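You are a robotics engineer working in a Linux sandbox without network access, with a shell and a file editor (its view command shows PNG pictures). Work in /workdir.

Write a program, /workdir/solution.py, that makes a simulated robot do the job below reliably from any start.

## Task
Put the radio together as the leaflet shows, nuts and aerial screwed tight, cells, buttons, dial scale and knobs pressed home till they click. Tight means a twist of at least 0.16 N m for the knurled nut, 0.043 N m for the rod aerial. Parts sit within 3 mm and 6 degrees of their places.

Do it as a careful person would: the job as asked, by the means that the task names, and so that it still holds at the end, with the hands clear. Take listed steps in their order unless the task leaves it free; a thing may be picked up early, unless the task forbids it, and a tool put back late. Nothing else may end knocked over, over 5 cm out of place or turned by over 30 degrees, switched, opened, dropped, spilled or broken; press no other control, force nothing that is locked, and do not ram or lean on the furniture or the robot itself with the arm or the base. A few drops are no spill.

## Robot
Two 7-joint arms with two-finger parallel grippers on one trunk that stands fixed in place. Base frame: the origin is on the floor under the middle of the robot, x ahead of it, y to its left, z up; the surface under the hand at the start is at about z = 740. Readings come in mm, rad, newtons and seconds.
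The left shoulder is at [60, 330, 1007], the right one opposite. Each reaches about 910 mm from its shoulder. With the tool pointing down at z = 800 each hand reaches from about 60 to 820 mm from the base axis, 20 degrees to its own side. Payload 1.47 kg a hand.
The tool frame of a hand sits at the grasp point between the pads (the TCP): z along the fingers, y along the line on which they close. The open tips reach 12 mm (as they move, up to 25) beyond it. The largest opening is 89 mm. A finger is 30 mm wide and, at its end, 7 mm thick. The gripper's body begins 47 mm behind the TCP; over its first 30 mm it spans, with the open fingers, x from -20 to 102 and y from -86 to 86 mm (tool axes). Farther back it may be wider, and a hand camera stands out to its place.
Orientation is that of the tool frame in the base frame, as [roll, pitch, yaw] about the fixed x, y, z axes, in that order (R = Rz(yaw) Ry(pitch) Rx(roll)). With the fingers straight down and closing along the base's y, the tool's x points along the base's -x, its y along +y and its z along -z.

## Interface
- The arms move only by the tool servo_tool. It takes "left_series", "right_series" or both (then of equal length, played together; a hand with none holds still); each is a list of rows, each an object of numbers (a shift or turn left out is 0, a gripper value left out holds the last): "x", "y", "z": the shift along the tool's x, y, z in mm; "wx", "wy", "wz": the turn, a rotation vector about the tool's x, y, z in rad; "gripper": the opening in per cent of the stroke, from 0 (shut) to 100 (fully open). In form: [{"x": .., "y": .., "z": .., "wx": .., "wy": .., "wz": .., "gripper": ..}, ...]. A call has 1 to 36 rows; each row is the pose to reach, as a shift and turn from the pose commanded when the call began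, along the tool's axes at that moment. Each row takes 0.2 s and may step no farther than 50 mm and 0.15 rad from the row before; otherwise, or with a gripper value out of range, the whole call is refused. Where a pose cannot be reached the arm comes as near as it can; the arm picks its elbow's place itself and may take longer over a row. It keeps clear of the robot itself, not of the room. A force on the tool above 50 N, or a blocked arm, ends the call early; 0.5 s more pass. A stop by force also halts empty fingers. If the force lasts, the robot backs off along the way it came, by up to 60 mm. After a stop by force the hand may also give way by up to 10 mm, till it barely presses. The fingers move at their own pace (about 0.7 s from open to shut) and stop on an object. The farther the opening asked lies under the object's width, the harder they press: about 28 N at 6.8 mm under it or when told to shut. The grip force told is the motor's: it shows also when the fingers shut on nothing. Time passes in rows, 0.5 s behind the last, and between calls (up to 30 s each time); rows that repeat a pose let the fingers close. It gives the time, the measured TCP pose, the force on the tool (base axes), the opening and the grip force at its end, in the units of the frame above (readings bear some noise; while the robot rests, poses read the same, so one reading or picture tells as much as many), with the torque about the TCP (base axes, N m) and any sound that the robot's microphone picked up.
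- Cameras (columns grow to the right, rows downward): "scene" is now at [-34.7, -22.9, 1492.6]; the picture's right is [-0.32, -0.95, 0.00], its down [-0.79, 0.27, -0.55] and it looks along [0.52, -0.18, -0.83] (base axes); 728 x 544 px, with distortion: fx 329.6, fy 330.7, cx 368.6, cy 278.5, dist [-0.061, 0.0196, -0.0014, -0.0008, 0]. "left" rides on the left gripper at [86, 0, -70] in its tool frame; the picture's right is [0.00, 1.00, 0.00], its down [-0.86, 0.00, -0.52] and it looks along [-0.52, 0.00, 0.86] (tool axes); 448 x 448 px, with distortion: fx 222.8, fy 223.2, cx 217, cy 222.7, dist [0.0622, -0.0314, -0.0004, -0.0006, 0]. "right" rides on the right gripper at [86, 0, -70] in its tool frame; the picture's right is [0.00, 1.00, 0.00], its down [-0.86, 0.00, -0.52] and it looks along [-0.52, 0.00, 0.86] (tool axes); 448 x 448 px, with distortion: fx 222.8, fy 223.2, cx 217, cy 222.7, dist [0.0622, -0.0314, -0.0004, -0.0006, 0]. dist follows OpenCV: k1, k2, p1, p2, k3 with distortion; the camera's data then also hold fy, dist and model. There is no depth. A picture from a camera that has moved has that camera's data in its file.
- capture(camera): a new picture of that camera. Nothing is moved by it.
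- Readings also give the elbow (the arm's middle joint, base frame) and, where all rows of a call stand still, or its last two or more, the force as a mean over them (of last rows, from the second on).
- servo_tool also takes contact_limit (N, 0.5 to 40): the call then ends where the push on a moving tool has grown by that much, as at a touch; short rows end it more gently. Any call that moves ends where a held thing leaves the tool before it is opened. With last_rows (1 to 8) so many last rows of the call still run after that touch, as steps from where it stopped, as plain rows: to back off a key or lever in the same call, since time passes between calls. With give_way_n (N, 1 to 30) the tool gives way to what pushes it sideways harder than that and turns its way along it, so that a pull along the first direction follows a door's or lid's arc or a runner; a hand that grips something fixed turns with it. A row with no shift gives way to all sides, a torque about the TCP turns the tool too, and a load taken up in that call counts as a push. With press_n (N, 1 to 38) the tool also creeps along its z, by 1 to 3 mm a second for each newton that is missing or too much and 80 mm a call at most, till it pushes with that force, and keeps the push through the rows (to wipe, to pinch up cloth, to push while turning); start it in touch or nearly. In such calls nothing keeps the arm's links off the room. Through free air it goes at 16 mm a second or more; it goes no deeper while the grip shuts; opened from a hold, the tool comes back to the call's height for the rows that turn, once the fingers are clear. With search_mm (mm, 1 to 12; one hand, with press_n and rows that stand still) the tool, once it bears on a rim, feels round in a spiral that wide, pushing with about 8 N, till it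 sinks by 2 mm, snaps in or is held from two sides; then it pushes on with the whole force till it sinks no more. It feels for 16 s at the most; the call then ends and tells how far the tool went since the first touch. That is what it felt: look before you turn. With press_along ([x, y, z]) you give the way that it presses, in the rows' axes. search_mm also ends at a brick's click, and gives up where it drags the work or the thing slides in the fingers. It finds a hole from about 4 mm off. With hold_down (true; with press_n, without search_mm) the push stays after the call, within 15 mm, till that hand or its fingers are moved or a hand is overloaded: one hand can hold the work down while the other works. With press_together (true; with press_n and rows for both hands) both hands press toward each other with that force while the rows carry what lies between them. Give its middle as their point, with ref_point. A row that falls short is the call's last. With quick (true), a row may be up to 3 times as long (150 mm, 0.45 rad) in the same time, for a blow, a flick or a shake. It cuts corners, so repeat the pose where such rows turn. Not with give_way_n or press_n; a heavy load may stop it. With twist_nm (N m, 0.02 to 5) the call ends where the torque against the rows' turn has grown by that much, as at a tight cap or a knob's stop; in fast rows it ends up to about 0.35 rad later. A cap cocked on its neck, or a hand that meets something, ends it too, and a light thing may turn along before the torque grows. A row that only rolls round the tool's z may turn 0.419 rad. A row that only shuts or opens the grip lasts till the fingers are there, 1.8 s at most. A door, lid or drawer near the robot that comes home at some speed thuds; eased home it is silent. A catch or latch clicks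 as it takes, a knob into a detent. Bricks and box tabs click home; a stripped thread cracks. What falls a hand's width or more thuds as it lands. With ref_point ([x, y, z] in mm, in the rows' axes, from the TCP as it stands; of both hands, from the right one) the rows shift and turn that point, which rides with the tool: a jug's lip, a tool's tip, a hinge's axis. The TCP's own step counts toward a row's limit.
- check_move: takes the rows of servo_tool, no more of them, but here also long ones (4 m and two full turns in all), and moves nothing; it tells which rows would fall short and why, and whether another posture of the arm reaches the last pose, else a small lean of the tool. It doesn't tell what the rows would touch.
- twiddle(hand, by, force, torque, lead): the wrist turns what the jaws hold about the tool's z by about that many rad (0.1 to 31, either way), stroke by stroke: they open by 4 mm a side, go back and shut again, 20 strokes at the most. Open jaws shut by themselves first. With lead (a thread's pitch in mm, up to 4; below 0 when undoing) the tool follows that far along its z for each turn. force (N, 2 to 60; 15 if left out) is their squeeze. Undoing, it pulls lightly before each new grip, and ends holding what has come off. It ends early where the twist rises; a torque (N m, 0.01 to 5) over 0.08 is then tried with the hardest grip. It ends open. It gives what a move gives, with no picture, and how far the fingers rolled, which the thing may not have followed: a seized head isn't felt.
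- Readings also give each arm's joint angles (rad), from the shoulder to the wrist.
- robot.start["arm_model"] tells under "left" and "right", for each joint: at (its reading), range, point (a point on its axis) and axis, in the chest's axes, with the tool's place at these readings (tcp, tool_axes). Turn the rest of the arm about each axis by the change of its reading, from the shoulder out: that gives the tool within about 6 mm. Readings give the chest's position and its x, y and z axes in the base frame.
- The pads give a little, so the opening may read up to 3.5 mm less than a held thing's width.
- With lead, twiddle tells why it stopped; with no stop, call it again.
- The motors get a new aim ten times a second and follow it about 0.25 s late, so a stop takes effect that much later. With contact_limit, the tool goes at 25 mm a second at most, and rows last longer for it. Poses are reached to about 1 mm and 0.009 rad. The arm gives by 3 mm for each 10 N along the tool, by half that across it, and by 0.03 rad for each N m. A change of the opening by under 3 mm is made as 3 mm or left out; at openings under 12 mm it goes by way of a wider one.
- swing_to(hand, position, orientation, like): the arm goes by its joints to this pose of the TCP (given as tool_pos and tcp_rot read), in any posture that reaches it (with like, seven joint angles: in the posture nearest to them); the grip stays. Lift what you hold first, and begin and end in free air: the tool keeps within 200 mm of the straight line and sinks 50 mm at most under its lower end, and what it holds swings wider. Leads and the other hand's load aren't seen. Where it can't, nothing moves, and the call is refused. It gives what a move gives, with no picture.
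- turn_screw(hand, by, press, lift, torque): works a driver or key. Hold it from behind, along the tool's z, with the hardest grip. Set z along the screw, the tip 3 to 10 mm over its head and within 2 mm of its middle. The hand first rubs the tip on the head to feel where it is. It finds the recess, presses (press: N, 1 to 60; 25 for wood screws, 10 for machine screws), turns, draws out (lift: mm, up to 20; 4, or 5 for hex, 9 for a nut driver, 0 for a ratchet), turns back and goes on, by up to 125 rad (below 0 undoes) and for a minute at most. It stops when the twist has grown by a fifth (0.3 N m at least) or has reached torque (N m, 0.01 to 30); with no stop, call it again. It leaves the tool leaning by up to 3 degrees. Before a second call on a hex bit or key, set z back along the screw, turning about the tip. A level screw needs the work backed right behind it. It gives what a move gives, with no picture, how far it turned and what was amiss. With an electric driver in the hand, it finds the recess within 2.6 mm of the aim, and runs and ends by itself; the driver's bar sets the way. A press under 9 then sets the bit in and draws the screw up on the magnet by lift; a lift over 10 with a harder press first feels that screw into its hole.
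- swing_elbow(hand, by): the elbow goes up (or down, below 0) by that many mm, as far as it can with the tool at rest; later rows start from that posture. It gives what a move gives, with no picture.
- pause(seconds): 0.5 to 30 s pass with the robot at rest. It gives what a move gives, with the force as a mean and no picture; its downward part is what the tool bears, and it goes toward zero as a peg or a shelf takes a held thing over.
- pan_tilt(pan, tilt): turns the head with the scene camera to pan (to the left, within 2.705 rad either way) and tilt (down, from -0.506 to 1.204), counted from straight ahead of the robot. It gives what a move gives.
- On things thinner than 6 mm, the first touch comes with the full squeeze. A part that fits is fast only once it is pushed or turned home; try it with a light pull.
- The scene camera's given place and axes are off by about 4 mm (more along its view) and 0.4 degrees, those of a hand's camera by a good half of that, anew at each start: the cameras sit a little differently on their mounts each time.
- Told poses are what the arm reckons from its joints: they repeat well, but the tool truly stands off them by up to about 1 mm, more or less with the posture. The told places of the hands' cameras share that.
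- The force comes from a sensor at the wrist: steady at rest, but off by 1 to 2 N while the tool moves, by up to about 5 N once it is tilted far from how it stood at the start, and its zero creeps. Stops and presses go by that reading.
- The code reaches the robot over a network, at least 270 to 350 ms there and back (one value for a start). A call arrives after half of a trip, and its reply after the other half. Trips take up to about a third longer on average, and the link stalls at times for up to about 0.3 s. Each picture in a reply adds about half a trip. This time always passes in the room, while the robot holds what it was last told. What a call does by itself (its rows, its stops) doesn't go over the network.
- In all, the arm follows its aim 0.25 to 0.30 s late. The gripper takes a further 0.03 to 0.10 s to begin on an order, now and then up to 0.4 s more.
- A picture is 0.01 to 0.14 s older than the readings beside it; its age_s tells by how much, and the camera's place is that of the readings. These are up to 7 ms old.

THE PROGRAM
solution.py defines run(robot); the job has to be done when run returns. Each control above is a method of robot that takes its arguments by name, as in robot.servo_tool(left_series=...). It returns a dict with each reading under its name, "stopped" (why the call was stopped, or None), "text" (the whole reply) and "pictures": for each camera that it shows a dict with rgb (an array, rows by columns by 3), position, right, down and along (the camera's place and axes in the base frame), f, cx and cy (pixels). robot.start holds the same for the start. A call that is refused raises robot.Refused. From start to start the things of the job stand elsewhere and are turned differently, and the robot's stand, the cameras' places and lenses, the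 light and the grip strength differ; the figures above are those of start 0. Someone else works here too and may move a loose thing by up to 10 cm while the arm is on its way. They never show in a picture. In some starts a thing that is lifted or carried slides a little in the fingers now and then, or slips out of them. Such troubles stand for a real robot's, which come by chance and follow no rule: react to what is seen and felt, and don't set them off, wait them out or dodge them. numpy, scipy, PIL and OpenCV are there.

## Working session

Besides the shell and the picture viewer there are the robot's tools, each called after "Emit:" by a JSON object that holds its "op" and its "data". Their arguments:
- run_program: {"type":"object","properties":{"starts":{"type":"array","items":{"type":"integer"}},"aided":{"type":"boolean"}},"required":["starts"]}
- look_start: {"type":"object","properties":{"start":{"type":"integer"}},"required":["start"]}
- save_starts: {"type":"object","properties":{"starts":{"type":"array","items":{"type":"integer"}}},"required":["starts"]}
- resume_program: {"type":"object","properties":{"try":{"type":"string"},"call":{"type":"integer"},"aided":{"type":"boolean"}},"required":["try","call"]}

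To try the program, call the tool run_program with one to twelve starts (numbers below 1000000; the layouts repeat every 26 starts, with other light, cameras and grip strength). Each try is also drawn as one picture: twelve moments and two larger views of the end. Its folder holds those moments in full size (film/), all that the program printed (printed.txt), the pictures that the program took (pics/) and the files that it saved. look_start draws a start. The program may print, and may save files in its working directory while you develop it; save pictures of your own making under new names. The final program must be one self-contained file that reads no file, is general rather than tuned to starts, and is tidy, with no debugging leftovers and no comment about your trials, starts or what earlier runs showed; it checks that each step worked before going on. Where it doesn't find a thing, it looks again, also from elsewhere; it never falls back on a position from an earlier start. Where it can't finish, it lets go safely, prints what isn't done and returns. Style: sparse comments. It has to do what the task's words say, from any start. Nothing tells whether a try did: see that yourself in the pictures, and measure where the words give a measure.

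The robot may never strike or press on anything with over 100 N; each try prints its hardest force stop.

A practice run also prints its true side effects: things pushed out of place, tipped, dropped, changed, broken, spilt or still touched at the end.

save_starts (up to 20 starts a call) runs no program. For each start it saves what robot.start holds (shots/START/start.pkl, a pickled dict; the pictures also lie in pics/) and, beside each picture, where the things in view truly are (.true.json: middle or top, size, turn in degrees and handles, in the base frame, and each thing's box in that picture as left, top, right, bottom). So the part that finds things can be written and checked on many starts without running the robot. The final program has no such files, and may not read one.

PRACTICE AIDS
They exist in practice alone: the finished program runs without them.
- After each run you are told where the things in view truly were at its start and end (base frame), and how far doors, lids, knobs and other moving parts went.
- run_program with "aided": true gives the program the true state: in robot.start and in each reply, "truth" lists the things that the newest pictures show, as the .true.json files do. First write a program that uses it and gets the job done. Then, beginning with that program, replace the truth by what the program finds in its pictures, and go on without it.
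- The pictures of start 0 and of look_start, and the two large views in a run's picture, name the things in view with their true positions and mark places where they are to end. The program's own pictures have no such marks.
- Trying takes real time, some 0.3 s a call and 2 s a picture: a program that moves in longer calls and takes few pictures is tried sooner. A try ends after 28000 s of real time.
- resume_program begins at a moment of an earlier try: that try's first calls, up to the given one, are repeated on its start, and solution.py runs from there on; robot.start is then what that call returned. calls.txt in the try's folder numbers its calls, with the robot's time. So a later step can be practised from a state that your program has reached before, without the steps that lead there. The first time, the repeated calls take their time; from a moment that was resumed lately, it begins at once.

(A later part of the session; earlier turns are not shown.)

```bash
cd /workdir && cat src/50_vision.py
```

```text
# ---------------------------------------------------------------- seeing

RANDOM = np.random.default_rng(0)
OPPONENTS = np.float32([[0.4, 1, 0], [0.45, -1, -1], [0.15, 0, 1]])


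class Thing:
    def __init__(self, kind, T=None, shape=None):
        self.kind, self.shape, self.pose = kind, shape or shape_of(kind), T
        self.mounted, self.quality = False, 0.0

    @property
    def middle(self):
        return apply(self.pose, self.shape.middle)


def lowest(thing):
    return apply(thing.pose, thing.shape.corners)[:, 2].min()


def likelihood(colours, material):
    """Density of log colours under a material, which shade darkens and highlights wash out."""
    mean, spread = np.array(COLOURS[material][:3], np.float32), np.array(COLOURS[material][3:], np.float32)
    hue = mean[1:] - NEUTRAL
    along = unit(hue) if np.linalg.norm(hue) > 0.1 else np.array([1, 0])
    axes = np.array([[1, 0, 0], [0, *along], [0, -along[1], along[0]]]).T / spread
    distance = np.square((colours - mean) @ axes.astype(np.float32)) @ np.ones(3, np.float32)
    return (1 + distance / 8) ** -5.5 / (15 * spread.prod())


class View:
    """A hand camera's picture, with its edges, its colours and the pixels that are spoken for."""

    def __init__(self, arm, picture):
        self.arm, self.rgb, self.opening = arm, picture['rgb'], round(max(arm.width, 0))
        self.told = pose(picture['position'], rot(rotvec(np.transpose([picture[k] for k in ('right', 'down', 'along')]))))
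        arm.eyes.append(apply(inv(arm.tool), picture['position']))
        self.tool = self.told @ inv(pose(np.mean(arm.eyes, 0), MOUNT[:3, :3]))
        self.focal, self.centre = np.float32([picture['f'], picture['fy']]), np.float32([picture['cx'], picture['cy']])
        self.lens = [float(k) for k in picture['dist'][:4]]
        smooth = cv2.GaussianBlur(self.rgb.astype(np.float32), (0, 0), 0.6)
        root = np.sqrt(smooth / 255 + 0.02)
        self.gx, self.gy = cv2.Scharr(root, -1, 1, 0) / 32, cv2.Scharr(root, -1, 0, 1) / 32
        self.fingers = np.zeros(self.rgb.shape[:2], np.uint8)
        self.fingers[384:] = 1
        self.draw(self.fingers, fingers(self.opening).solids, self.tool)
        self.fingers = cv2.dilate(self.fingers, np.ones((7, 7)))
        self.maps = {}
        self.cover([])
        self.colours = np.log((smooth / self.table_colour(smooth) + 0.06) / 1.06) @ OPPONENTS
        self.background = {m: likelihood(self.colours, m) for m in ('table', 'wood')}

    @property
    def pose(self):
        return self.told @ self.arm.mount

    def table_colour(self, image):
        """The table's colour here: the cast is the camera's own, the exposure changes from picture to picture."""
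        colours = np.log(image[:256:4, ::4].reshape(-1, 3) + 1) @ OPPONENTS
        if self.arm.cast is None:
            self.arm.cast = np.median(colours[colours[:, 1] + 0.5 * colours[:, 2] < -0.04], axis=0)
        green = colours[(np.abs(colours - self.arm.cast) < (0.6, 0.05, 0.05)).all(1)]
        brightness = np.percentile(green[:, 0], 60) if len(green) > 200 else self.arm.cast[0]
        return np.exp(np.float32([brightness, *self.arm.cast[1:]]) @ np.linalg.inv(OPPONENTS))

    def pixels(self, local):
        x, y = (local[..., k] / np.maximum(local[..., 2], 5) for k in (0, 1))
        k1, k2, p1, p2 = self.lens
        r2 = np.minimum(x * x + y * y, 2.2)
        scale = 1 + r2 * (k1 + k2 * r2) + 2 * (p1 * y + p2 * x)
        return np.stack([x * scale + p2 * r2, y * scale + p1 * r2], -1) * self.focal + self.centre

    def project(self, points):
        return self.pixels(apply(inv(self.pose), points))

    def rays(self, pixels):
        flat = (pixels - self.centre) / self.focal
        for _ in range(3):
            flat = flat + (pixels - self.pixels(np.c_[flat, np.ones(len(flat))] * 100)) / self.focal
        return np.c_[flat, np.ones(len(flat))] @ self.pose[:3, :3].T

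    def table_points(self, pixels):
        rays, eye = self.rays(pixels), self.pose[:3, 3]
        return eye + rays * (TABLE - eye[2]) / np.minimum(rays[:, 2:], -0.01)

    def draw(self, image, solids, T):
        to_camera = inv(self.pose) @ T
        for points, _ in solids:
            local = apply(to_camera, points)
            if local[:, 2].max() > 20:
                cv2.fillConvexPoly(image, cv2.convexHull(np.round(self.pixels(local)).astype(np.int32)), 1)

    def cover(self, things, afresh=True):
        """Leaves the fingers, the room and known things out of searches."""
        if afresh:
            height, width = self.fingers.shape
            room = self.arm.world.from_edge(self.table_points(np.mgrid[2:height:4, 2:width:4].reshape(2, -1).T[:, ::-1])) < 16
            self.taken = self.fingers | cv2.resize(room.reshape(height // 4, -1).astype(np.uint8), (width, height))
        mask = np.zeros_like(self.taken)
        for thing in things:
            if self.shows(thing.middle, thing.shape.radius):
                self.draw(mask, COVERS.get(thing.kind, thing.shape.solids), thing.pose)
        self.taken |= cv2.dilate(mask, np.ones((5, 5)))

    def shows(self, point, radius=0):
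        x, y, z = apply(inv(self.pose), point)
        return max(abs(x), abs(y)) < z + 1.4 * radius

    def evidence(self, material):
        """For each pixel, how much more it looks like the material than like what things lie on."""
        if material not in self.maps:
            behind = sum(density for m, density in self.background.items() if m != material)
            ratio = np.log((likelihood(self.colours, material) + 0.03) / (0.3 * behind + 0.12))
            self.maps[material] = np.clip(ratio, -2, 2).astype(np.float32)
        return self.maps[material]

    def blobs(self, material, radius):
        """The free pixels of a material, without areas of it that are far too large for a part of that radius."""
        mask = (self.evidence(material) > 0.7) & (self.taken == 0)
        size = int(4.5 * radius * self.focal[0] / (self.pose[2, 3] - TABLE))
        return np.argwhere(mask & (cv2.blur(mask.astype(np.float32), (size, size)) < 0.3 + radius / 200))[:, ::-1]

    def lookup(self, image, pixels):
        """Values at pixels, and which of those are free; 0 elsewhere."""
        size = np.array(self.taken.shape[::-1])
        index = np.clip(pixels + 0.5, 0, size - 1).astype(np.int32)
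        column, row = index[..., 0], index[..., 1]
        free = (column > 0) & (row > 0) & (column < size[0] - 1) & (self.taken[row, column] == 0)
        return image[row, column] * free, free

    def score(self, shape, poses, samples):
        """Colour evidence summed over what a shape would cover in each pose, and the pixels that it would cover."""
        to_camera = (inv(self.pose) @ poses).astype(np.float32)
        R, p = to_camera[:, :3, :3].transpose(0, 2, 1), to_camera[:, None, :3, 3]
        local, normal = shape.face[:samples].astype(np.float32) @ R + p, shape.normal[:samples].astype(np.float32) @ R
        area = np.maximum(-np.einsum('ijk,ijk->ij', local, normal), 0) / np.maximum(local[..., 2], 20) ** 3
        area *= self.focal.prod() * shape.area / area.shape[1]
        pixels, total, seen = self.pixels(local), 0, 0
        for k in np.unique(shape.material[:samples]):
            if MATERIALS[k] in COLOURS:
                chosen = shape.material[:samples] == k
                values, free = self.lookup(self.evidence(MATERIALS[k]), pixels[:, chosen])
                total, seen = total + (values * area[:, chosen]).sum(1), seen + (free * area[:, chosen]).sum(1)
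        return np.array([total, seen])

    def visible_edges(self, shape, T, others):
        """Indices of the edge samples that nothing hides."""
        eye = self.pose[:3, 3]
        index = shape.edges_seen(apply(inv(T), eye))
        pixels = self.project(apply(T, shape.edge[index]))
        index = index[(pixels > 3).all(1) & (pixels < (self.rgb.shape[1] - 4, 384)).all(1)]
        sight = apply(T, shape.middle) - eye
        for other, U in [(fingers(self.opening), self.tool)] + [(thing.shape, thing.pose) for thing in others]:
            offset = apply(U, other.middle) - eye
            aside = offset - sight * np.clip(offset @ sight / (sight @ sight), 0, 1)
            if len(index) and np.linalg.norm(aside) < other.radius + shape.radius:
                index = index[~other.hides(apply(inv(U) @ T, shape.edge[index]), apply(inv(U), eye))]
        return index

    def match(self, camera, points, along, window):
        """Normals of projected edge samples, how far along them the picture's edges lie, their strength and length."""
        local = apply(inv(camera), points)
        at = self.pixels(local)
        tangent = (self.pixels(local + 0.01 * along @ camera[:3, :3]) - at) * 100
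        normal, steps = unit(tangent)[:, ::-1] * (1, -1), np.arange(-window - 0.5, window + 0.6, 0.5)
        line = (at[:, None] + steps[:, None] * normal[:, None]).astype(np.float32)
        gx, gy = (cv2.remap(g, line, None, cv2.INTER_CUBIC) for g in (self.gx, self.gy))
        nx, ny = normal.T[:, :, None, None].astype(np.float32)
        across, lengthwise = np.linalg.norm(gx * nx + gy * ny, axis=2), np.linalg.norm(gx * ny - gy * nx, axis=2)
        inner = across[:, 1:-1]
        peaks = (inner >= across[:, :-2]) & (inner > across[:, 2:]) & (inner > 1.5 * lengthwise[:, 1:-1])
        merit = peaks * np.sqrt(inner) * np.exp(-1.1 * (steps[1:-1] / window) ** 2)
        best = merit.argmax(1) + 1
        a, b, c = (across[np.arange(len(best)), best + k] for k in (-1, 0, 1))
        offset = steps[best] + 0.25 * (a - c) / np.minimum(a - 2 * b + c, -1e-9)
        pull = np.c_[normal * self.focal, -(normal * (at - self.centre)).sum(1)] / local[:, 2:] @ camera[:3, :3].T
        return pull, offset, (merit.max(1) > 0) * b * b / (b * b + 0.018 ** 2), np.minimum(np.linalg.norm(tangent, axis=1), 4)


def fit(things, views, others=(), windows=(3, 2, 1.5, 1.2), freedom=(5, 5, 5, 0.3, 0.3, 0.3), calibrate=False, sway=0.3, axes=np.eye(3)):
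    """Moves the things so that their edges lie on the pictures' edges, and returns the share of each one's that does.

    The cameras may sway a little from their told places; with calibrate, their common mount is corrected too."""
    arm, first = views[0].arm, 6 * len(things) + 6
    spread = np.r_[np.tile(freedom, len(things)), np.repeat((4, 0.006) if calibrate else (1e-4, 1e-7), 3),
                   np.tile(np.repeat((sway, sway / 300), 3), len(views))]
    total, edges = np.zeros(len(spread)), {}
    for count, window in enumerate(windows):
        H, g, rows = np.diag(spread ** -2.0), -total / spread ** 2, []
        for (t, thing), (v, view) in itertools.product(enumerate(things), enumerate(views)):
            shape, T = thing.shape, thing.pose
            if count % 2 == 0:
                hiding = [other for other in (*things, *others) if other is not thing]
                edges[t, v] = view.visible_edges(shape, T, hiding) if view.shows(thing.middle, shape.radius) else []
            index = edges[t, v]
            if len(index):
                camera, points = nudged(view.pose, total[first + 6 * v:][:6]), apply(T, shape.edge[index])
                pull, offset, strength, length = view.match(camera, points, shape.along[index] @ T[:3, :3].T * shape.edge_length[index, None], window)
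                swing, R = np.cross(points - camera[:3, 3], pull), camera[:3, :3]
                J = np.c_[pull @ axes, np.cross(points - thing.middle, pull) @ axes, -pull @ R, -swing @ R, -pull, -swing]
                rows.append((t, np.r_[6 * t:6 * t + 6, first - 6:first, first + 6 * v:first + 6 * v + 6], J, offset, strength * length, length))
        step = np.zeros(len(spread))
        for _ in range(4):
            A, b = H.copy(), g.copy()
            for _, columns, J, offset, weight, _ in rows:
                weighted = J.T * (weight / (1 + ((offset - J @ step[columns]) / (0.3 * window)) ** 2))
                A[np.ix_(columns, columns)] += weighted @ J
                b[columns] += weighted @ offset
            step = np.linalg.solve(A, b)
        total += step
        for t, thing in enumerate(things):
            thing.pose = nudged(thing.pose @ pose(thing.shape.middle), (step[6 * t:6 * t + 6].reshape(2, 3) @ axes.T).ravel()) @ pose(-thing.shape.middle)
        arm.mount = arm.mount @ nudged(np.eye(4), step[first - 6:first])
    found, whole = np.zeros(len(things)), np.full(len(things), 10.0)
    for t, columns, J, offset, weight, length in rows:
        found[t] += weight @ np.exp(-0.5 * ((offset - J @ step[columns]) / 0.6) ** 2)
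        whole[t] += length.sum()
    return found / whole


def scatter(poses, shape, spread):
    """Random variations of poses, turned about the shape's middle."""
    steps = RANDOM.normal(size=(len(poses), 6)) * spread
    varied = poses.copy()
    varied[:, :3, :3] = rot(steps[:, 3:]) @ poses[:, :3, :3]
    varied[:, :3, 3] += steps[:, :3] + (poses[:, :3, :3] - varied[:, :3, :3]) @ shape.middle
    return varied


def climb(shape, poses, views, spread, rounds=7, crowd=40, samples=200):
    """Moves each pose to where the pictures' colours suit the shape best."""
    for k in range(rounds):
        tried = scatter(np.repeat(poses, crowd, 0), shape, np.asarray(spread) * 0.72 ** k)
        tried[::crowd] = poses
        merit = sum(view.score(shape, tried, samples)[0] for view in views).reshape(-1, crowd)
        best = tried.reshape(-1, crowd, 4, 4)[np.arange(len(poses))[:, None], np.argsort(-merit, axis=1)[:, :4]]
        poses = best.mean(1)
        poses[:, :3, :3] = rot(rotvec(poses[:, :3, :3]))
        poses[:, :3, 3] += (best[..., :3, :3].mean(1) - poses[:, :3, :3]) @ shape.middle
    return poses


def colour_fit(thing, views):
    """Mean colour evidence over a thing, and the number of pixels that it rests on."""
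    total, seen = sum(view.score(thing.shape, thing.pose[None], 600)[:, 0] for view in views)
    return total / (seen + 15), seen


def spill(thing, views):
    """The share of a thing's surroundings that has its main colours too, as it would have inside something larger."""
    alike, whole = 0, 10
    materials = [MATERIALS[k] for k in np.flatnonzero(np.bincount(thing.shape.material) > 0.2 * len(thing.shape.material))]
    for view in views:
        if view.shows(thing.middle, thing.shape.radius):
            mask = np.zeros_like(view.taken)
            view.draw(mask, thing.shape.solids, thing.pose)
            ring = (cv2.dilate(mask, np.ones((11, 11))) > cv2.dilate(mask, np.ones((5, 5)))) & (view.taken == 0)
            alike += np.any([view.evidence(m)[ring] > 1 for m in materials if m in COLOURS], axis=0).sum()
            whole += ring.sum()
    return alike / whole


def judge(thing, views, edges):
    """How well the pictures bear out a thing's pose, from 0 to about 0.8."""
    colour, seen = colour_fit(thing, views)
    return edges * np.clip(colour + 1, 0, 2.2) / 2.2 * seen / (seen + 40) * np.clip(1.1 - 1.5 * spill(thing, views), 0, 1)


def facing(thing, views):
    """Above 0 where the pictures show a two-way part the right way round, below 0 where they show it reversed."""
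    points, normal = TELLS[thing.kind]
    votes = 0
    for view, (sign, T) in itertools.product(views, ((1, thing.pose), (-1, thing.pose @ turn(Z, 180)))):
        squareness = unit(view.pose[:3, 3] - apply(T, points[0])) @ T[:3, :3] @ normal
        if squareness > 0.25 and view.shows(thing.middle, thing.shape.radius):
            redness, free = view.lookup(view.colours[..., 1], view.project(apply(T, points)))
            votes += sign * squareness * np.mean(free * np.clip(redness - 0.38, -0.3, 0.3))
    return votes


def bore_down(thing, views):
    """Above 0 where the pictures show a bore in a cap's foot or none in its top, below 0 where it is the other way round."""
    votes = 0
    for view, (sign, z) in itertools.product(views, ((1, 0), (-1, thing.shape.high[2]))):
        squareness = -sign * unit(view.pose[:3, 3] - apply(thing.pose, Z * z)) @ thing.pose[:3, 2]
        if squareness > 0.35 and view.shows(thing.middle):
            core, rim = (view.lookup(view.colours[..., 0], view.project(apply(thing.pose, lathe((r, z)))))[0] for r in (1, 5.5))
            votes += sign * squareness * np.clip(np.percentile(rim, 30) - core.mean() - 0.15, -0.15, 0.15)
    return votes


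def settle(thing, views, others, tilt=0.0):
    """Fits and judges a thing that may lean by about so much, or lies flat on the ground."""
    freedom = (5, 5, 4, tilt, tilt, 0.2) if tilt else (5, 5, 0.1 if thing.kind in FLAT else 1, 1e-3, 1e-3, 0.2)
    if thing.kind in BOARDS:
        freedom = (5, 5, 0.1, 0.03, 1e-3, 0.2)
    windows = (10, 8, 6, 5, 4, 3, 2, 1.2) if thing.shape.radius > 150 else (6, 5, 4, 3, 2, 1.2) if thing.shape.radius > 35 else (4, 3, 2, 1.2)
    thing.quality = judge(thing, views, fit([thing], views, others, windows, freedom, axes=levelled(thing.pose)[:3, :3])[0])
    return thing


def resting_poses(kind, views, ground, inside, count, lean):
    """Random poses that put the part on the ground under pixels of its colour."""
    shape, material = shape_of(kind), SOLIDS[kind][0][1]
    faces = shape.face[shape.material == MATERIALS.index(material)]
    pixels = [view.blobs(material, shape.radius) for view in views]
    pixels = [p[RANDOM.integers(len(p), size=min(4 * len(p), 6000))] if len(p) else p for p in pixels]
    rays = np.concatenate([view.rays(p) for view, p in zip(views, pixels)])
    eyes = np.concatenate([np.tile(view.pose[:3, 3], (len(p), 1)) for view, p in zip(views, pixels)])
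    n = len(rays)
    if not n:
        return np.zeros((0, 4, 4))
    rests = np.array([T[:3, :3] for T in RESTS.get(kind, [np.eye(4)])])
    leaning = RANDOM.normal(size=(n, 3)) * (lean, lean, 0) * (RANDOM.random((n, 1)) < 0.5)
    R = rot(leaning) @ rot(RANDOM.uniform(*HEADINGS.get(kind, (-180, 180)), (n, 1)) * DEG * Z) @ rests[RANDOM.integers(len(rests), size=n)]
    spot = np.einsum('nij,nj->ni', R, faces[RANDOM.integers(len(faces), size=n)])
    height = spot[:, 2] - (R[:, 2] @ shape.corners[::len(shape.corners) // 150 + 1].T).min(1)
    at = eyes
    for base in (TABLE, None):
        at = eyes + rays * ((height + (base or ground(at)) - eyes[:, 2]) / np.minimum(rays[:, 2], -0.05))[:, None]
    agreed = sum(view.lookup(view.evidence(material), view.project(at))[0] for view in views)
    poses = np.tile(np.eye(4), (n, 1, 1))
    poses[:, :3, :3], poses[:, :3, 3] = R, at - spot
    return RANDOM.permutation(poses[inside(at - spot) & (agreed > 0.7)])[:count]


def search(kind, views, ground, inside, others, hints=(), count=1500, keep=6, lean=0.0):
    """Candidates for a part with their qualities, best first."""
    shape = shape_of(kind)
    poses = resting_poses(kind, views, ground, inside, count, lean)
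    size, upright = shape.radius, kind in FLAT
    chosen = list(hints)
    if len(poses):
        merit = sum(view.score(shape, poses, 60)[0] for view in views)
        middles = poses[:, :3, :3] @ shape.middle + poses[:, :3, 3]
        while len(chosen) < keep + len(hints) and merit.max() > 0:
            best = merit.argmax()
            chosen.append(poses[best])
            near = np.linalg.norm(middles - middles[best], axis=1) < size
            merit[near] *= 0.6
            merit[near & (np.einsum('nij,ij->n', poses[:, :3, :3], poses[best, :3, :3]) > 2.7)] = 0
    if not chosen:
        return []
    tilt = 0 if upright else lean / 2
    poses = climb(shape, np.array(chosen), [v for v in views if any(v.shows(T[:3, 3], size) for T in chosen)],
                  (size / 6, size / 6, 8 * tilt, tilt, tilt, 0.25), *((11, 30, 500) if upright else (7, 40, 200)))
    found = []
    for T in [*hints, *poses]:
        thing = Thing(kind, T)
        if colour_fit(thing, views)[0] > -0.5 and not any(np.abs(apply(T, shape.corners) - apply(U.pose, shape.corners)).max() < 1.5 for U in found):
            settle(thing, views, others, 0 if upright else tilt + 0.05)
            sunk = ground(apply(thing.pose, shape.corners)) - apply(thing.pose, shape.corners)[:, 2]
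            thing.quality *= np.clip(1.1 - sunk.max() / 20, 0, 1) * (sunk.max() > -22)
            found.append(thing)
    return sorted(found, key=lambda thing: -thing.quality)
```

```bash
cd /workdir && cat src/60_world.py src/70_hand.py src/80_steps.py
```

```text
# ---------------------------------------------------------------- what lies where

LARGE = ['tray', 'leaflet', 'cabinet', 'panel', 'chassis', 'handle']
SMALL = ['cell', 'cell', 'cell', 'rod', 'speaker', 'amplifier', 'tuner', 'dial scale', 'nut', 'nut',
         'red button', 'blue button', 'yellow button', 'tuning knob', 'volume knob', 'transformer', 'aerial']
GOOD = 0.35


def around(point, radius):
    return lambda points: np.linalg.norm((points - point)[..., :2], axis=-1) < radius


def levelled(T, height=TABLE):
    return pose((*T[:2, 3], height)) @ turn(Z, heading(T[:3, 0]))


def unspun(thing):
    """A round part's pose, spun about its axis so that its y axis is level."""
    R = thing.pose[:3, :3]
    if thing.kind in ROLLERS or thing.kind in ROUND:
        axis = R[:, 0 if thing.kind in ROLLERS else 2]
        y = unit(np.cross(Z, axis) + 1e-6 * R[:, 1])
        R = np.c_[axis, y, np.cross(axis, y)] if thing.kind in ROLLERS else np.c_[np.cross(y, axis), y, axis]
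    return pose(thing.pose[:3, 3], rot(rotvec(R)))


class World:
    def __init__(self):
        self.things, self.doubt = [Thing(kind) for kind in LARGE + SMALL], 0
        self.table = np.array([600, -290])

    def first(self, kind):
        return next(thing for thing in self.things if thing.kind == kind)

    def besides(self, *these):
        return [thing for thing in self.things if thing not in these and thing.pose is not None]

    def from_edge(self, points):
        """How far inside the table's outline points are."""
        return (TABLE_SIZE / 2 - np.abs(points[..., :2] - self.table)).min(-1)

    def measure_table(self, views):
        """Places the table by the near and left edges of its colour."""
        points = np.concatenate([view.table_points(np.argwhere((view.background['table'] > 15) & (view.fingers == 0))[::3, ::-1]) for view in views])
        (xs, across), (ys, along) = (np.unique(cells, return_counts=True) for cells in np.unique((points[:, :2] / 6).round(), axis=0).T)
        self.table = 6 * np.array([xs[across > 50].min(), ys[along > 40].max()]) + TABLE_SIZE / 2 * (1, -1)

    def move_radio(self, base, T):
        change = T @ inv(base.pose)
        for thing in self.besides():
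            if thing.mounted:
                thing.pose = change @ thing.pose

    def close_up(self):
        """From here on the chassis stands for itself with the cabinet on, and what is inside is out of sight."""
        for thing in self.besides(self.first('chassis')):
            thing.pose = None if thing.mounted else thing.pose
        self.first('chassis').shape = shape_of('case')

    def ground(self, points):
        tray = self.first('tray')
        if tray.pose is None:
            return np.full(np.shape(points)[:-1], TABLE)
        return TABLE + 8 * (np.abs(apply(inv(tray.pose), points)[..., :2]) < tray.shape.high[:2]).all(-1)

    def laid_flat(self, thing):
        """The nearest pose in which one of the thing's axes is plumb and it lies on the ground if it nearly does."""
        T = unspun(thing)
        axis = T[:3, np.abs(T[2, :3]).argmax()]
        flat = Thing(thing.kind, pose(thing.middle, align(axis, Z * np.sign(axis[2])) @ T[:3, :3]) @ pose(-thing.shape.middle))
        height = lowest(flat) - self.ground(thing.middle)
        return shifted(flat.pose, -Z * height * (height < 4))

    def find(self, thing, views, inside=lambda points: True, least=GOOD / 2, enough=GOOD + 0.1):
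        """Searches the free pixels for a thing, and moves it to the best find if that is good enough."""
        hints, others, tray = [], self.besides(thing), self.first('tray')
        if thing.pose is not None:
            hints.append(thing.pose)
        if tray.pose is not None and thing.kind in HOMES and inside((tray.pose @ HOMES[thing.kind])[:3, 3]):
            hints.append(tray.pose @ HOMES[thing.kind])
        best = Thing(thing.kind)
        for count, keep, lean in ((1500, 6, 0), (4000, 10, 0.5), (4000, 10, 0.25)):
            if best.quality < enough:
                found = search(thing.kind, views, self.ground, inside, others, () if lean else hints, count, keep, lean * (thing.kind not in FLAT))
                best = max((best, *found), key=lambda find: find.quality)
        if thing.kind in TWO_WAY and best.pose is not None:
            flipped = settle(Thing(thing.kind, best.pose @ turn(Z, 180), thing.shape), views, others)
            if thing.kind in TELLS and abs(facing(best, views)) > 0.03:
                best = best if facing(best, views) > 0 else flipped
            else:
                best = max((best, flipped), key=lambda find: find.pose[:3, 0] @ hints[0][:3, 0] if hints else find.quality)
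        if thing.kind in CAPS and best.pose is not None and bore_down(best, views) < 0:
            best = settle(Thing(thing.kind, best.pose @ pose(best.shape.high[2] * Z) @ turn(X, 180)), views, others, 0.1)
        if thing.kind not in FLAT and best.pose is not None:
            flat = settle(Thing(thing.kind, self.laid_flat(best)), views, others)
            if flat.quality > best.quality - (0.1 if gap(flat.pose, unspun(best))[1] < (20 if thing.kind in CAPS else 6) else 0.03):
                flat.pose, best = self.laid_flat(flat), flat
        if best.quality >= least:
            thing.pose, thing.quality = shifted(unspun(best), Z * max(0, TABLE - lowest(best))), best.quality
        return best.quality >= least

    def discover(self, things, views):
        """Finds things in turn; each good find is kept out of the later searches."""
        for thing in things:
            if not self.find(thing, views):
                thing.pose, thing.quality = None, 0
            elif thing.quality > GOOD or thing.kind in LARGE:
                for view in views:
                    view.cover([thing], afresh=False)

    def clearance(self, points, things, limit=30.0):
        """How far points stay from the table, the walls and things, up to the limit."""
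        low, high = points.min(0), points.max(0)
        walls = self.table + TABLE_SIZE / 2 * (1, -1)
        least = min(limit, low[2] - TABLE, low[1] - walls[1], walls[0] - high[0])
        for thing in things:
            shape, middle = thing.shape, thing.middle
            if np.linalg.norm(middle - np.clip(middle, low, high)) < shape.radius + least:
                local = apply(inv(thing.pose), points)
                local = local[(np.abs(local - shape.middle) < shape.high - shape.middle + max(least, 0)).all(1)]
                if len(local):
                    least = min(least, shape.distance(local[::len(local) // 4000 + 1]).min())
        return least


# ---------------------------------------------------------------- hands

Hold = collections.namedtuple('Hold', 'cost hand tool part width opening')


def upward(tool):
    """The way out of a grip that is closest to straight up."""
    return unit(Z - tool[:3, 1] * tool[2, 1])


class Hand(Arm):
    """An arm that knows the table: it keeps clear of things, looks at them and carries them."""

    def __init__(self, robot, side, world):
        self.world, self.held, self.grip, self.held_width, self.other = world, None, None, 0, None
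        super().__init__(robot, side)
        self.park = tool_pose((300, 430, 1060), 20) if side == 'left' else tool_pose((330, -640, 1060), -30)

    def read(self, reply):
        super().read(reply)
        if self.held:
            self.held.pose = self.tool @ self.grip
        return reply

    def body(self):
        return [Thing('hand', self.tool, shape) for shape in (fingers(round(max(self.width, 0))), WRIST)]

    def surroundings(self, *without):
        return self.world.besides(self.held, *without) + (self.other.body() if self.other.held else [])

    def clearance(self, poses, opening=None, ignore=(), limit=30.0):
        shapes = fingers(round(max(self.width, 0) if opening is None else opening)), WRIST
        points = [shape.face for shape in shapes] + [shape.corners for shape in shapes]
        if self.held and opening is None:
            points += [apply(self.grip, self.held.shape.face[:800]), apply(self.grip, self.held.shape.corners)]
        points, things = np.concatenate(points).astype(np.float32), self.surroundings(*ignore)
        for T in poses:
            limit = self.world.clearance(apply(T, points), things, limit)
            if limit < -1:
                break
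        return limit

    def check(self, reply):
        """Raises where a free move was stopped or the load is gone."""
        if self.held and (self.width < self.held_width - max(1.0, min(4, self.held_width / 2)) or 'left the' in str(reply['stopped'])):
            kind, self.held = self.held.kind, None
            raise Trouble(f'the {kind} slipped out of the {self.side} hand')
        if reply['stopped']:
            raise Trouble(f'the {self.side} hand was stopped: {reply["stopped"]}')

    def glide(self, *targets, step=30, opening=None):
        poses = [T for A, B in zip((self.aim, *targets), targets) for T in between(A, B, step, 0.12)]
        self.check(self.servo(poses, opening))

    def creep(self, target):
        """A short move, with the arm's lag made up for."""
        if gap(self.aim, target)[0] > 12:
            raise Trouble('the place has moved away under the hand')
        self.glide(target, step=3)
        miss = step_between(self.tool, target) * (1, 1, 0, 0, 0, 0)
        if np.linalg.norm(miss) > 0.55:
            self.glide(nudged(self.aim, 0.8 * miss))

    def open_to(self, opening):
        if abs(self.width - opening) > 1.5:
            self.servo([self.aim], opening)

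    def posture(self, target):
        """Joint angles for a pose, near the present ones where that strains the arm no more than need be."""
        (fresh, fresh_strain), (near, near_strain) = self.solve(target), self.solve(target, self.joints)
        if np.isinf(min(fresh_strain[0], near_strain[0])):
            raise Trouble(f'the {self.side} hand cannot reach {target[:3, 3].round()}')
        return near[0] if near_strain[0] < fresh_strain[0] + 0.5 else fresh[0]

    def raised(self, T, joints, height):
        """The pose lifted to a height and drawn in as far as reach asks, with its joint angles."""
        if T[2, 3] >= height:
            return T, joints
        inward = unit((self.shoulder - T[:3, 3]) * (1, 1, 0))
        poses = [shifted(T, Z * (height - T[2, 3]) + inward * d) for d in (0, 15, 30, 50, 80, 120)]
        angles, strain = self.solve(poses, joints)
        best = np.argmin(strain + 0.1 * np.arange(len(poses)))
        return poses[best], angles[best]

    def go(self, target):
        """Moves to a pose in free air, over whatever stands in the way."""
        goal = self.posture(target)
        if not self.other.held and np.linalg.norm(self.other.tool[:3, 3] - target[:3, 3]) < 500 and target is not self.park:
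            self.other.rest()
        margin = min(12, self.clearance([self.tool, target]) - 1.5)
        if np.abs(goal - self.joints).max() < 0.5 and self.clearance(between(self.tool, target)) > margin:
            return self.glide(target)
        for height in range(870, 1100, 30):
            (A, start), (B, end) = self.raised(self.tool, self.joints, height), self.raised(target, goal, height)
            angles = np.linspace(start, end, 3 + int(np.abs(end - start).max() * 5 + gap(A, B)[0] / 25))
            path = self.forward(angles)[0]
            if self.clearance(path) > 22 and self.clearance(between(self.tool, A, 15) + between(B, target, 15)) > margin:
                break
        if A is not self.tool:
            self.glide(A, step=40)
        half = len(path) // 2
        try:
            if np.linalg.norm(path[half, :3, 3] - (A + B)[:3, 3] / 2) > 110:
                self.check(self.swing(path[half], angles[half]))
                path = path[half:]
            self.check(self.swing(B, end))
        except Refusal:
            self.glide(*path[1:-1], B)
        if B is not target:
            self.glide(target)

    def rest(self):
        if gap(self.tool, self.park)[0] > 20:
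            self.go(self.park)

    def look(self, target=None):
        if target is not None:
            self.go(target)
        view = View(self, self.robot.capture(camera=self.side)['pictures'][self.side])
        self.tool = view.tool
        if self.held:
            self.held.pose = self.tool @ self.grip
        return view

    def viewpoints(self, point, distance, pitches=(0, 25, 50), azimuths=range(0, 360, 30), ignore=()):
        """Reachable poses with the point in the clear half of the picture, the handiest first, each with its line of sight."""
        poses = [tool_pose(point, a, p) @ pose(-MOUNT[:3, 3] - distance * unit(np.array([-0.38, 0, 1]))) for p in pitches for a in azimuths]
        angles, strain = self.solve(poses)
        cost = strain + 0.08 * np.abs(angles - self.joints).max(1)
        for k in np.argsort(cost)[:np.isfinite(cost).sum()]:
            eye = (poses[k] @ MOUNT)[:3, 3]
            blocked = any(thing.shape.hides(apply(inv(thing.pose), [point]), apply(inv(thing.pose), eye))[0] for thing in self.world.besides(*ignore))
            if not blocked and self.clearance([poses[k]]) > 15:
                yield poses[k], unit(eye - point)

    def best_hold(self, offers, near=None):
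        """The best of (cost, tool pose, part pose, width) that is in reach and has room for the fingers, or None."""
        if not offers:
            return None
        angles, strain = self.solve([offer[1] for offer in offers])
        costs = strain + self.world.doubt * RANDOM.random(len(offers)) + [offer[0] + (0 if near is None else min(gap(near, offer[1])[1], 40) / 50) for offer in offers]
        best, least = None, np.inf
        for k in np.argsort(costs)[:80]:
            if costs[k] >= least:
                break
            _, tool, part, width = offers[k]
            for play in (18, 10, 6):
                opening = min(width + play, STROKE)
                way = [shifted(tool, upward(tool) * d) for d in (6, 18, 40)]
                room = min(self.clearance(way, opening, limit=3), 2.5 * self.clearance([tool], opening, limit=3))
                cost = costs[k] + (18 - play) / 12 + (3 - room) / 2 + 8 * (room < 0.5)
                if room > -2 and cost < least and np.isfinite(self.solve(way[-1], angles[k])[1][0]):
                    best, least = Hold(cost, self, tool, part, width, opening), cost
                if room > 2.5:
                    break
        return best

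    def touch(self, target, force, step=5.0):
        """Moves slowly in a straight line till a touch; returns how far short of the target it ended."""
        way = unit(target[:3, 3] - self.aim[:3, 3])
        self.servo(between(self.aim, target, step), contact_limit=force)
        return (target[:3, 3] - self.tool[:3, 3]) @ way

    def close_on(self, thing, hold):
        """Shuts the fingers, which centre and square the part between them."""
        self.servo([self.aim] * 2, 0)
        if not -3.5 < self.width - hold.width < 2.5:
            raise Trouble(f'the fingers found {self.width} mm, not the {thing.kind}')
        grip = inv(hold.tool) @ hold.part
        miss = step_between(np.eye(4), inv(self.tool) @ hold.tool) * (1, 0, 1, 0, 1, 0)
        self.held, self.grip, self.held_width = thing, nudged(np.eye(4), miss) @ grip, self.width
        thing.pose = self.tool @ self.grip

    def let_go(self, opening):
        self.held = None
        self.servo([self.aim] * 2, opening)


# ---------------------------------------------------------------- the leaflet

def spins(axis, count):
    return [turn(axis, 360 * k / count) for k in range(count)]


def holding(tip, width, azimuths=(0, 180), pitches=(0,)):
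    """Tool poses in a part's frame that put the fingertips at a point."""
    return [tool_pose(tip, a, p) @ pose((0, 0, -fingertip(width))) for a in azimuths for p in pitches]


SYMMETRY = {'transformer': spins(Z, 2), 'handle': spins(Z, 2), 'speaker': spins(Z, 4), 'cell': spins(X, 36),
            'rod': [A @ B for A in spins(Z, 2) for B in spins(X, 36)], **{kind: spins(Z, 24) for kind in ROUND}}
DIAMETERS = {'red button': 16, 'yellow button': 16, 'blue button': 16, 'volume knob': 22, 'tuning knob': 28}

# Where a part can be pinched to move it about: the middle, the closing axis, the width and how deep the tips may go.
PINCHES = {
    'transformer': [((0, 0, 13), Y, 13, 7), ((0, 0, 13), X, 24, 7)],
    'speaker': [((0, 0, 17.5), turn(Z, a)[:3, 0], 26.2, 4) for a in (0, 22, 45, 67)],
    'cell': [((0, 0, 0), Y, 25.2, 7)], 'rod': [((0, 0, 0), Y, 12.8, 2.4)],
    'cabinet': [((x, s * 44.15, 80), Y, 3.7, 10) for s in SIDES for x in (0, -30, 30)] + [((s * 87.15, 0, 78), X, 3.7, 12) for s in SIDES],
    'panel': [((0, -28, 15.5), Y, 23.3, 5), ((0, -28, 15.5), X, 73.3, 5)], 'handle': [((0, 0, 34), Y, 15.6, 7), ((0, 0, 35), X, 73.5, 2.2)],
    'nut': [((0, 0, 8.5), Y, 22, 5)], 'dial scale': [((0, 0, 2), X, 68, 4), ((0, 0, 2), Y, 18, 4)], 'aerial': [((0, 0, 62), Y, 9, 10)],
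    **{kind: [((0, 0, 7), Y, width, 5.5)] for kind, width in DIAMETERS.items()}}


class Step:
    """A part's place on the chassis or the panel, how it is held on the way there and how it is made fast.

    The part first meets the radio at the height 'entry' over its seat; the hand lets go 'short' of the seat."""

    def __init__(self, kind, base, seat, width, holds, entry, finish='set', short=0, turns=(np.eye(4),), play=5):
        self.kind, self.base, self.seat, self.width, self.holds = kind, base, seat, width, holds
        self.entry, self.finish, self.short, self.turns, self.play = entry, finish, short, turns, play
        self.thing, self.done = None, False


def leaflet_steps():
    speaker = pose((-38, -35.5, 40)) @ turn(X, -90)
    cap = lambda kind, x, y, z, entry: Step(kind, 'panel', pose((x, y, z)), DIAMETERS[kind], holding((0, 3 * np.sign(y), 5), DIAMETERS[kind], (90, 270)), entry, 'press', 3, play=3.5)
    return [
        Step('transformer', 'chassis', pose((-42, 1, 11)), 13, holding((-4, 0, 14.5), 13, (0,)), 4, play=4),
        Step('speaker', 'chassis', speaker, 58, [inv(speaker) @ T for T in holding((-38, -34, 46), 58, (90, 270))], 31),
        Step('amplifier', 'chassis', pose((38, -3, 11)), 1.6, holding((0, 0, 54), 1.6), 26.5, play=7),
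        Step('tuner', 'chassis', pose((40, -28, 11)), 1.6, holding((0, 0, 44), 1.6), 26.5, play=6),
        *(Step('cell', 'chassis', pose((x, 25, 23.6)), 25.2, holding((-x / 10, 0, -3), 25.2, {-53: (0,), 0: (0, 180), 53: (180,)}[x], (0, -9)), 51, 'press', 10, [turn(X, -14)], 4) for x in CELL_XS),
        Step('rod', 'chassis', pose((0, 25, 56.6)), 12.8, holding((0, 0, -2.4), 12.8), 9),
        Step('cabinet', 'chassis', pose((0, 0, 6)), 3.7, [T for s in SIDES for T in holding((0, s * 44.15, 72), 3.7, pitches=(0, 15))], 107),
        Step('panel', 'chassis', pose((0, 0, 88.8)), 23.3, holding((0, -28, 10.7), 23.3), 19),
        Step('handle', 'panel', pose((0, 0, 9.2)), 15.6, holding((0, 0, 28), 15.6), 15),
        *(Step('nut', 'panel', pose((x, 0, 12.9)), 22, holding((0, 0, 5.5), 22, (0,)), 11.3, 'screw', 9, spins(Z, 12)) for x in STUD_XS),
        *(cap(kind, x, 29, 10.2, 6.3) for kind, x in zip(CAPS, STEM_XS)),
        Step('dial scale', 'panel', pose((0, -28, 19.3)), 68, holding((0, 0, -1.2), 68, (90, 270)), 4, 'press', 1.5),
        cap('volume knob', -60, -28, 10, 10), cap('tuning knob', 60, -28, 10, 10),
        Step('aerial', 'panel', pose((44, 29, 11.3)), 9, holding((0, 0, 50), 9, (0,)), 7.7, 'screw', 5, spins(Z, 12))]


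def leaning(tool):
    """Degrees by which a tool's fingers are off the plumb line."""
    return np.arccos(np.clip(-tool[2, 2], -1, 1)) / DEG


def ways_down(thing, grip):
    """Turns about the closing axis with which a held part can be set down, best upright, each with its cost."""
    pitch, ways = np.arctan2(inv(grip)[2, 0], -inv(grip)[2, 2]) / DEG, []
    level = pose(R=align(inv(grip)[:3, 1], unit(inv(grip)[:3, 1] * (1, 1, 0))))
    corners = np.r_[apply(inv(grip), box(-15.2, 15.2, -9, 9, 20, 24.5))]
    for rest, extra in ((0, 0), (180, 0)) if thing.kind in ROLLERS else ((0, 0), (90, 6), (-90, 6), (180, 12)):
        for lean in (0, -10, 10, -20, 20):
            if -30 <= (pitch + rest + lean + 180) % 360 - 180 <= 55:
                T = level @ pose(R=rot(inv(grip)[:3, 1] * (rest + lean) * DEG))
                drop = max(0, apply(T, thing.shape.corners)[:, 2].min() - apply(T, corners)[:, 2].min() + 0.5)
                ways.append((extra + abs(lean) / 12 + drop / 3, T, drop))
    return sorted(ways, key=lambda way: way[0])


def loose_offers(thing):
    """Ways to pick a part up as it lies, with the fingers' low corner just over the ground."""
    offers, floor = [], lowest(thing) + 1.4
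    for S, (middle, axis, width, depth), sign in itertools.product(SYMMETRY.get(thing.kind, [np.eye(4)]), PINCHES[thing.kind], SIDES):
        part = thing.pose @ S
        middle, y = apply(part, middle), sign * part[:3, :3] @ axis
        if abs(y[2]) > (0.05 if thing.kind in ROLLERS and abs(part[2, 0]) < 0.5 else 0.45) or sign < 0 and thing.kind in ROUND:
            continue
        down = unit(y * y[2] - Z)
        for pitch in np.array([0, 20, 35, 50]) * DEG:
            R = np.c_[np.cross(y, down), y, down] @ rot(Y * pitch)
            height = middle[2] - floor - abs(y[2]) * (width / 2 + 7)
            inside = min(depth, height / (np.cos(pitch) + np.sin(pitch)))
            aside = max(0, 15.2 - (height - inside * np.cos(pitch)) / np.sin(pitch)) if pitch else 0
            tool = pose(middle, R) @ pose((aside, 0, inside - fingertip(width)))
            ways = ways_down(thing, inv(tool) @ part)
            if inside > 0.5 and ways:
                lever = np.linalg.norm((middle - thing.middle)[:2])
                offers.append((ways[0][0] + pitch + 3 * abs(y[2]) + max(0, 4 - inside) / 2 + lever / 25, tool, part, width))
    return offers
```

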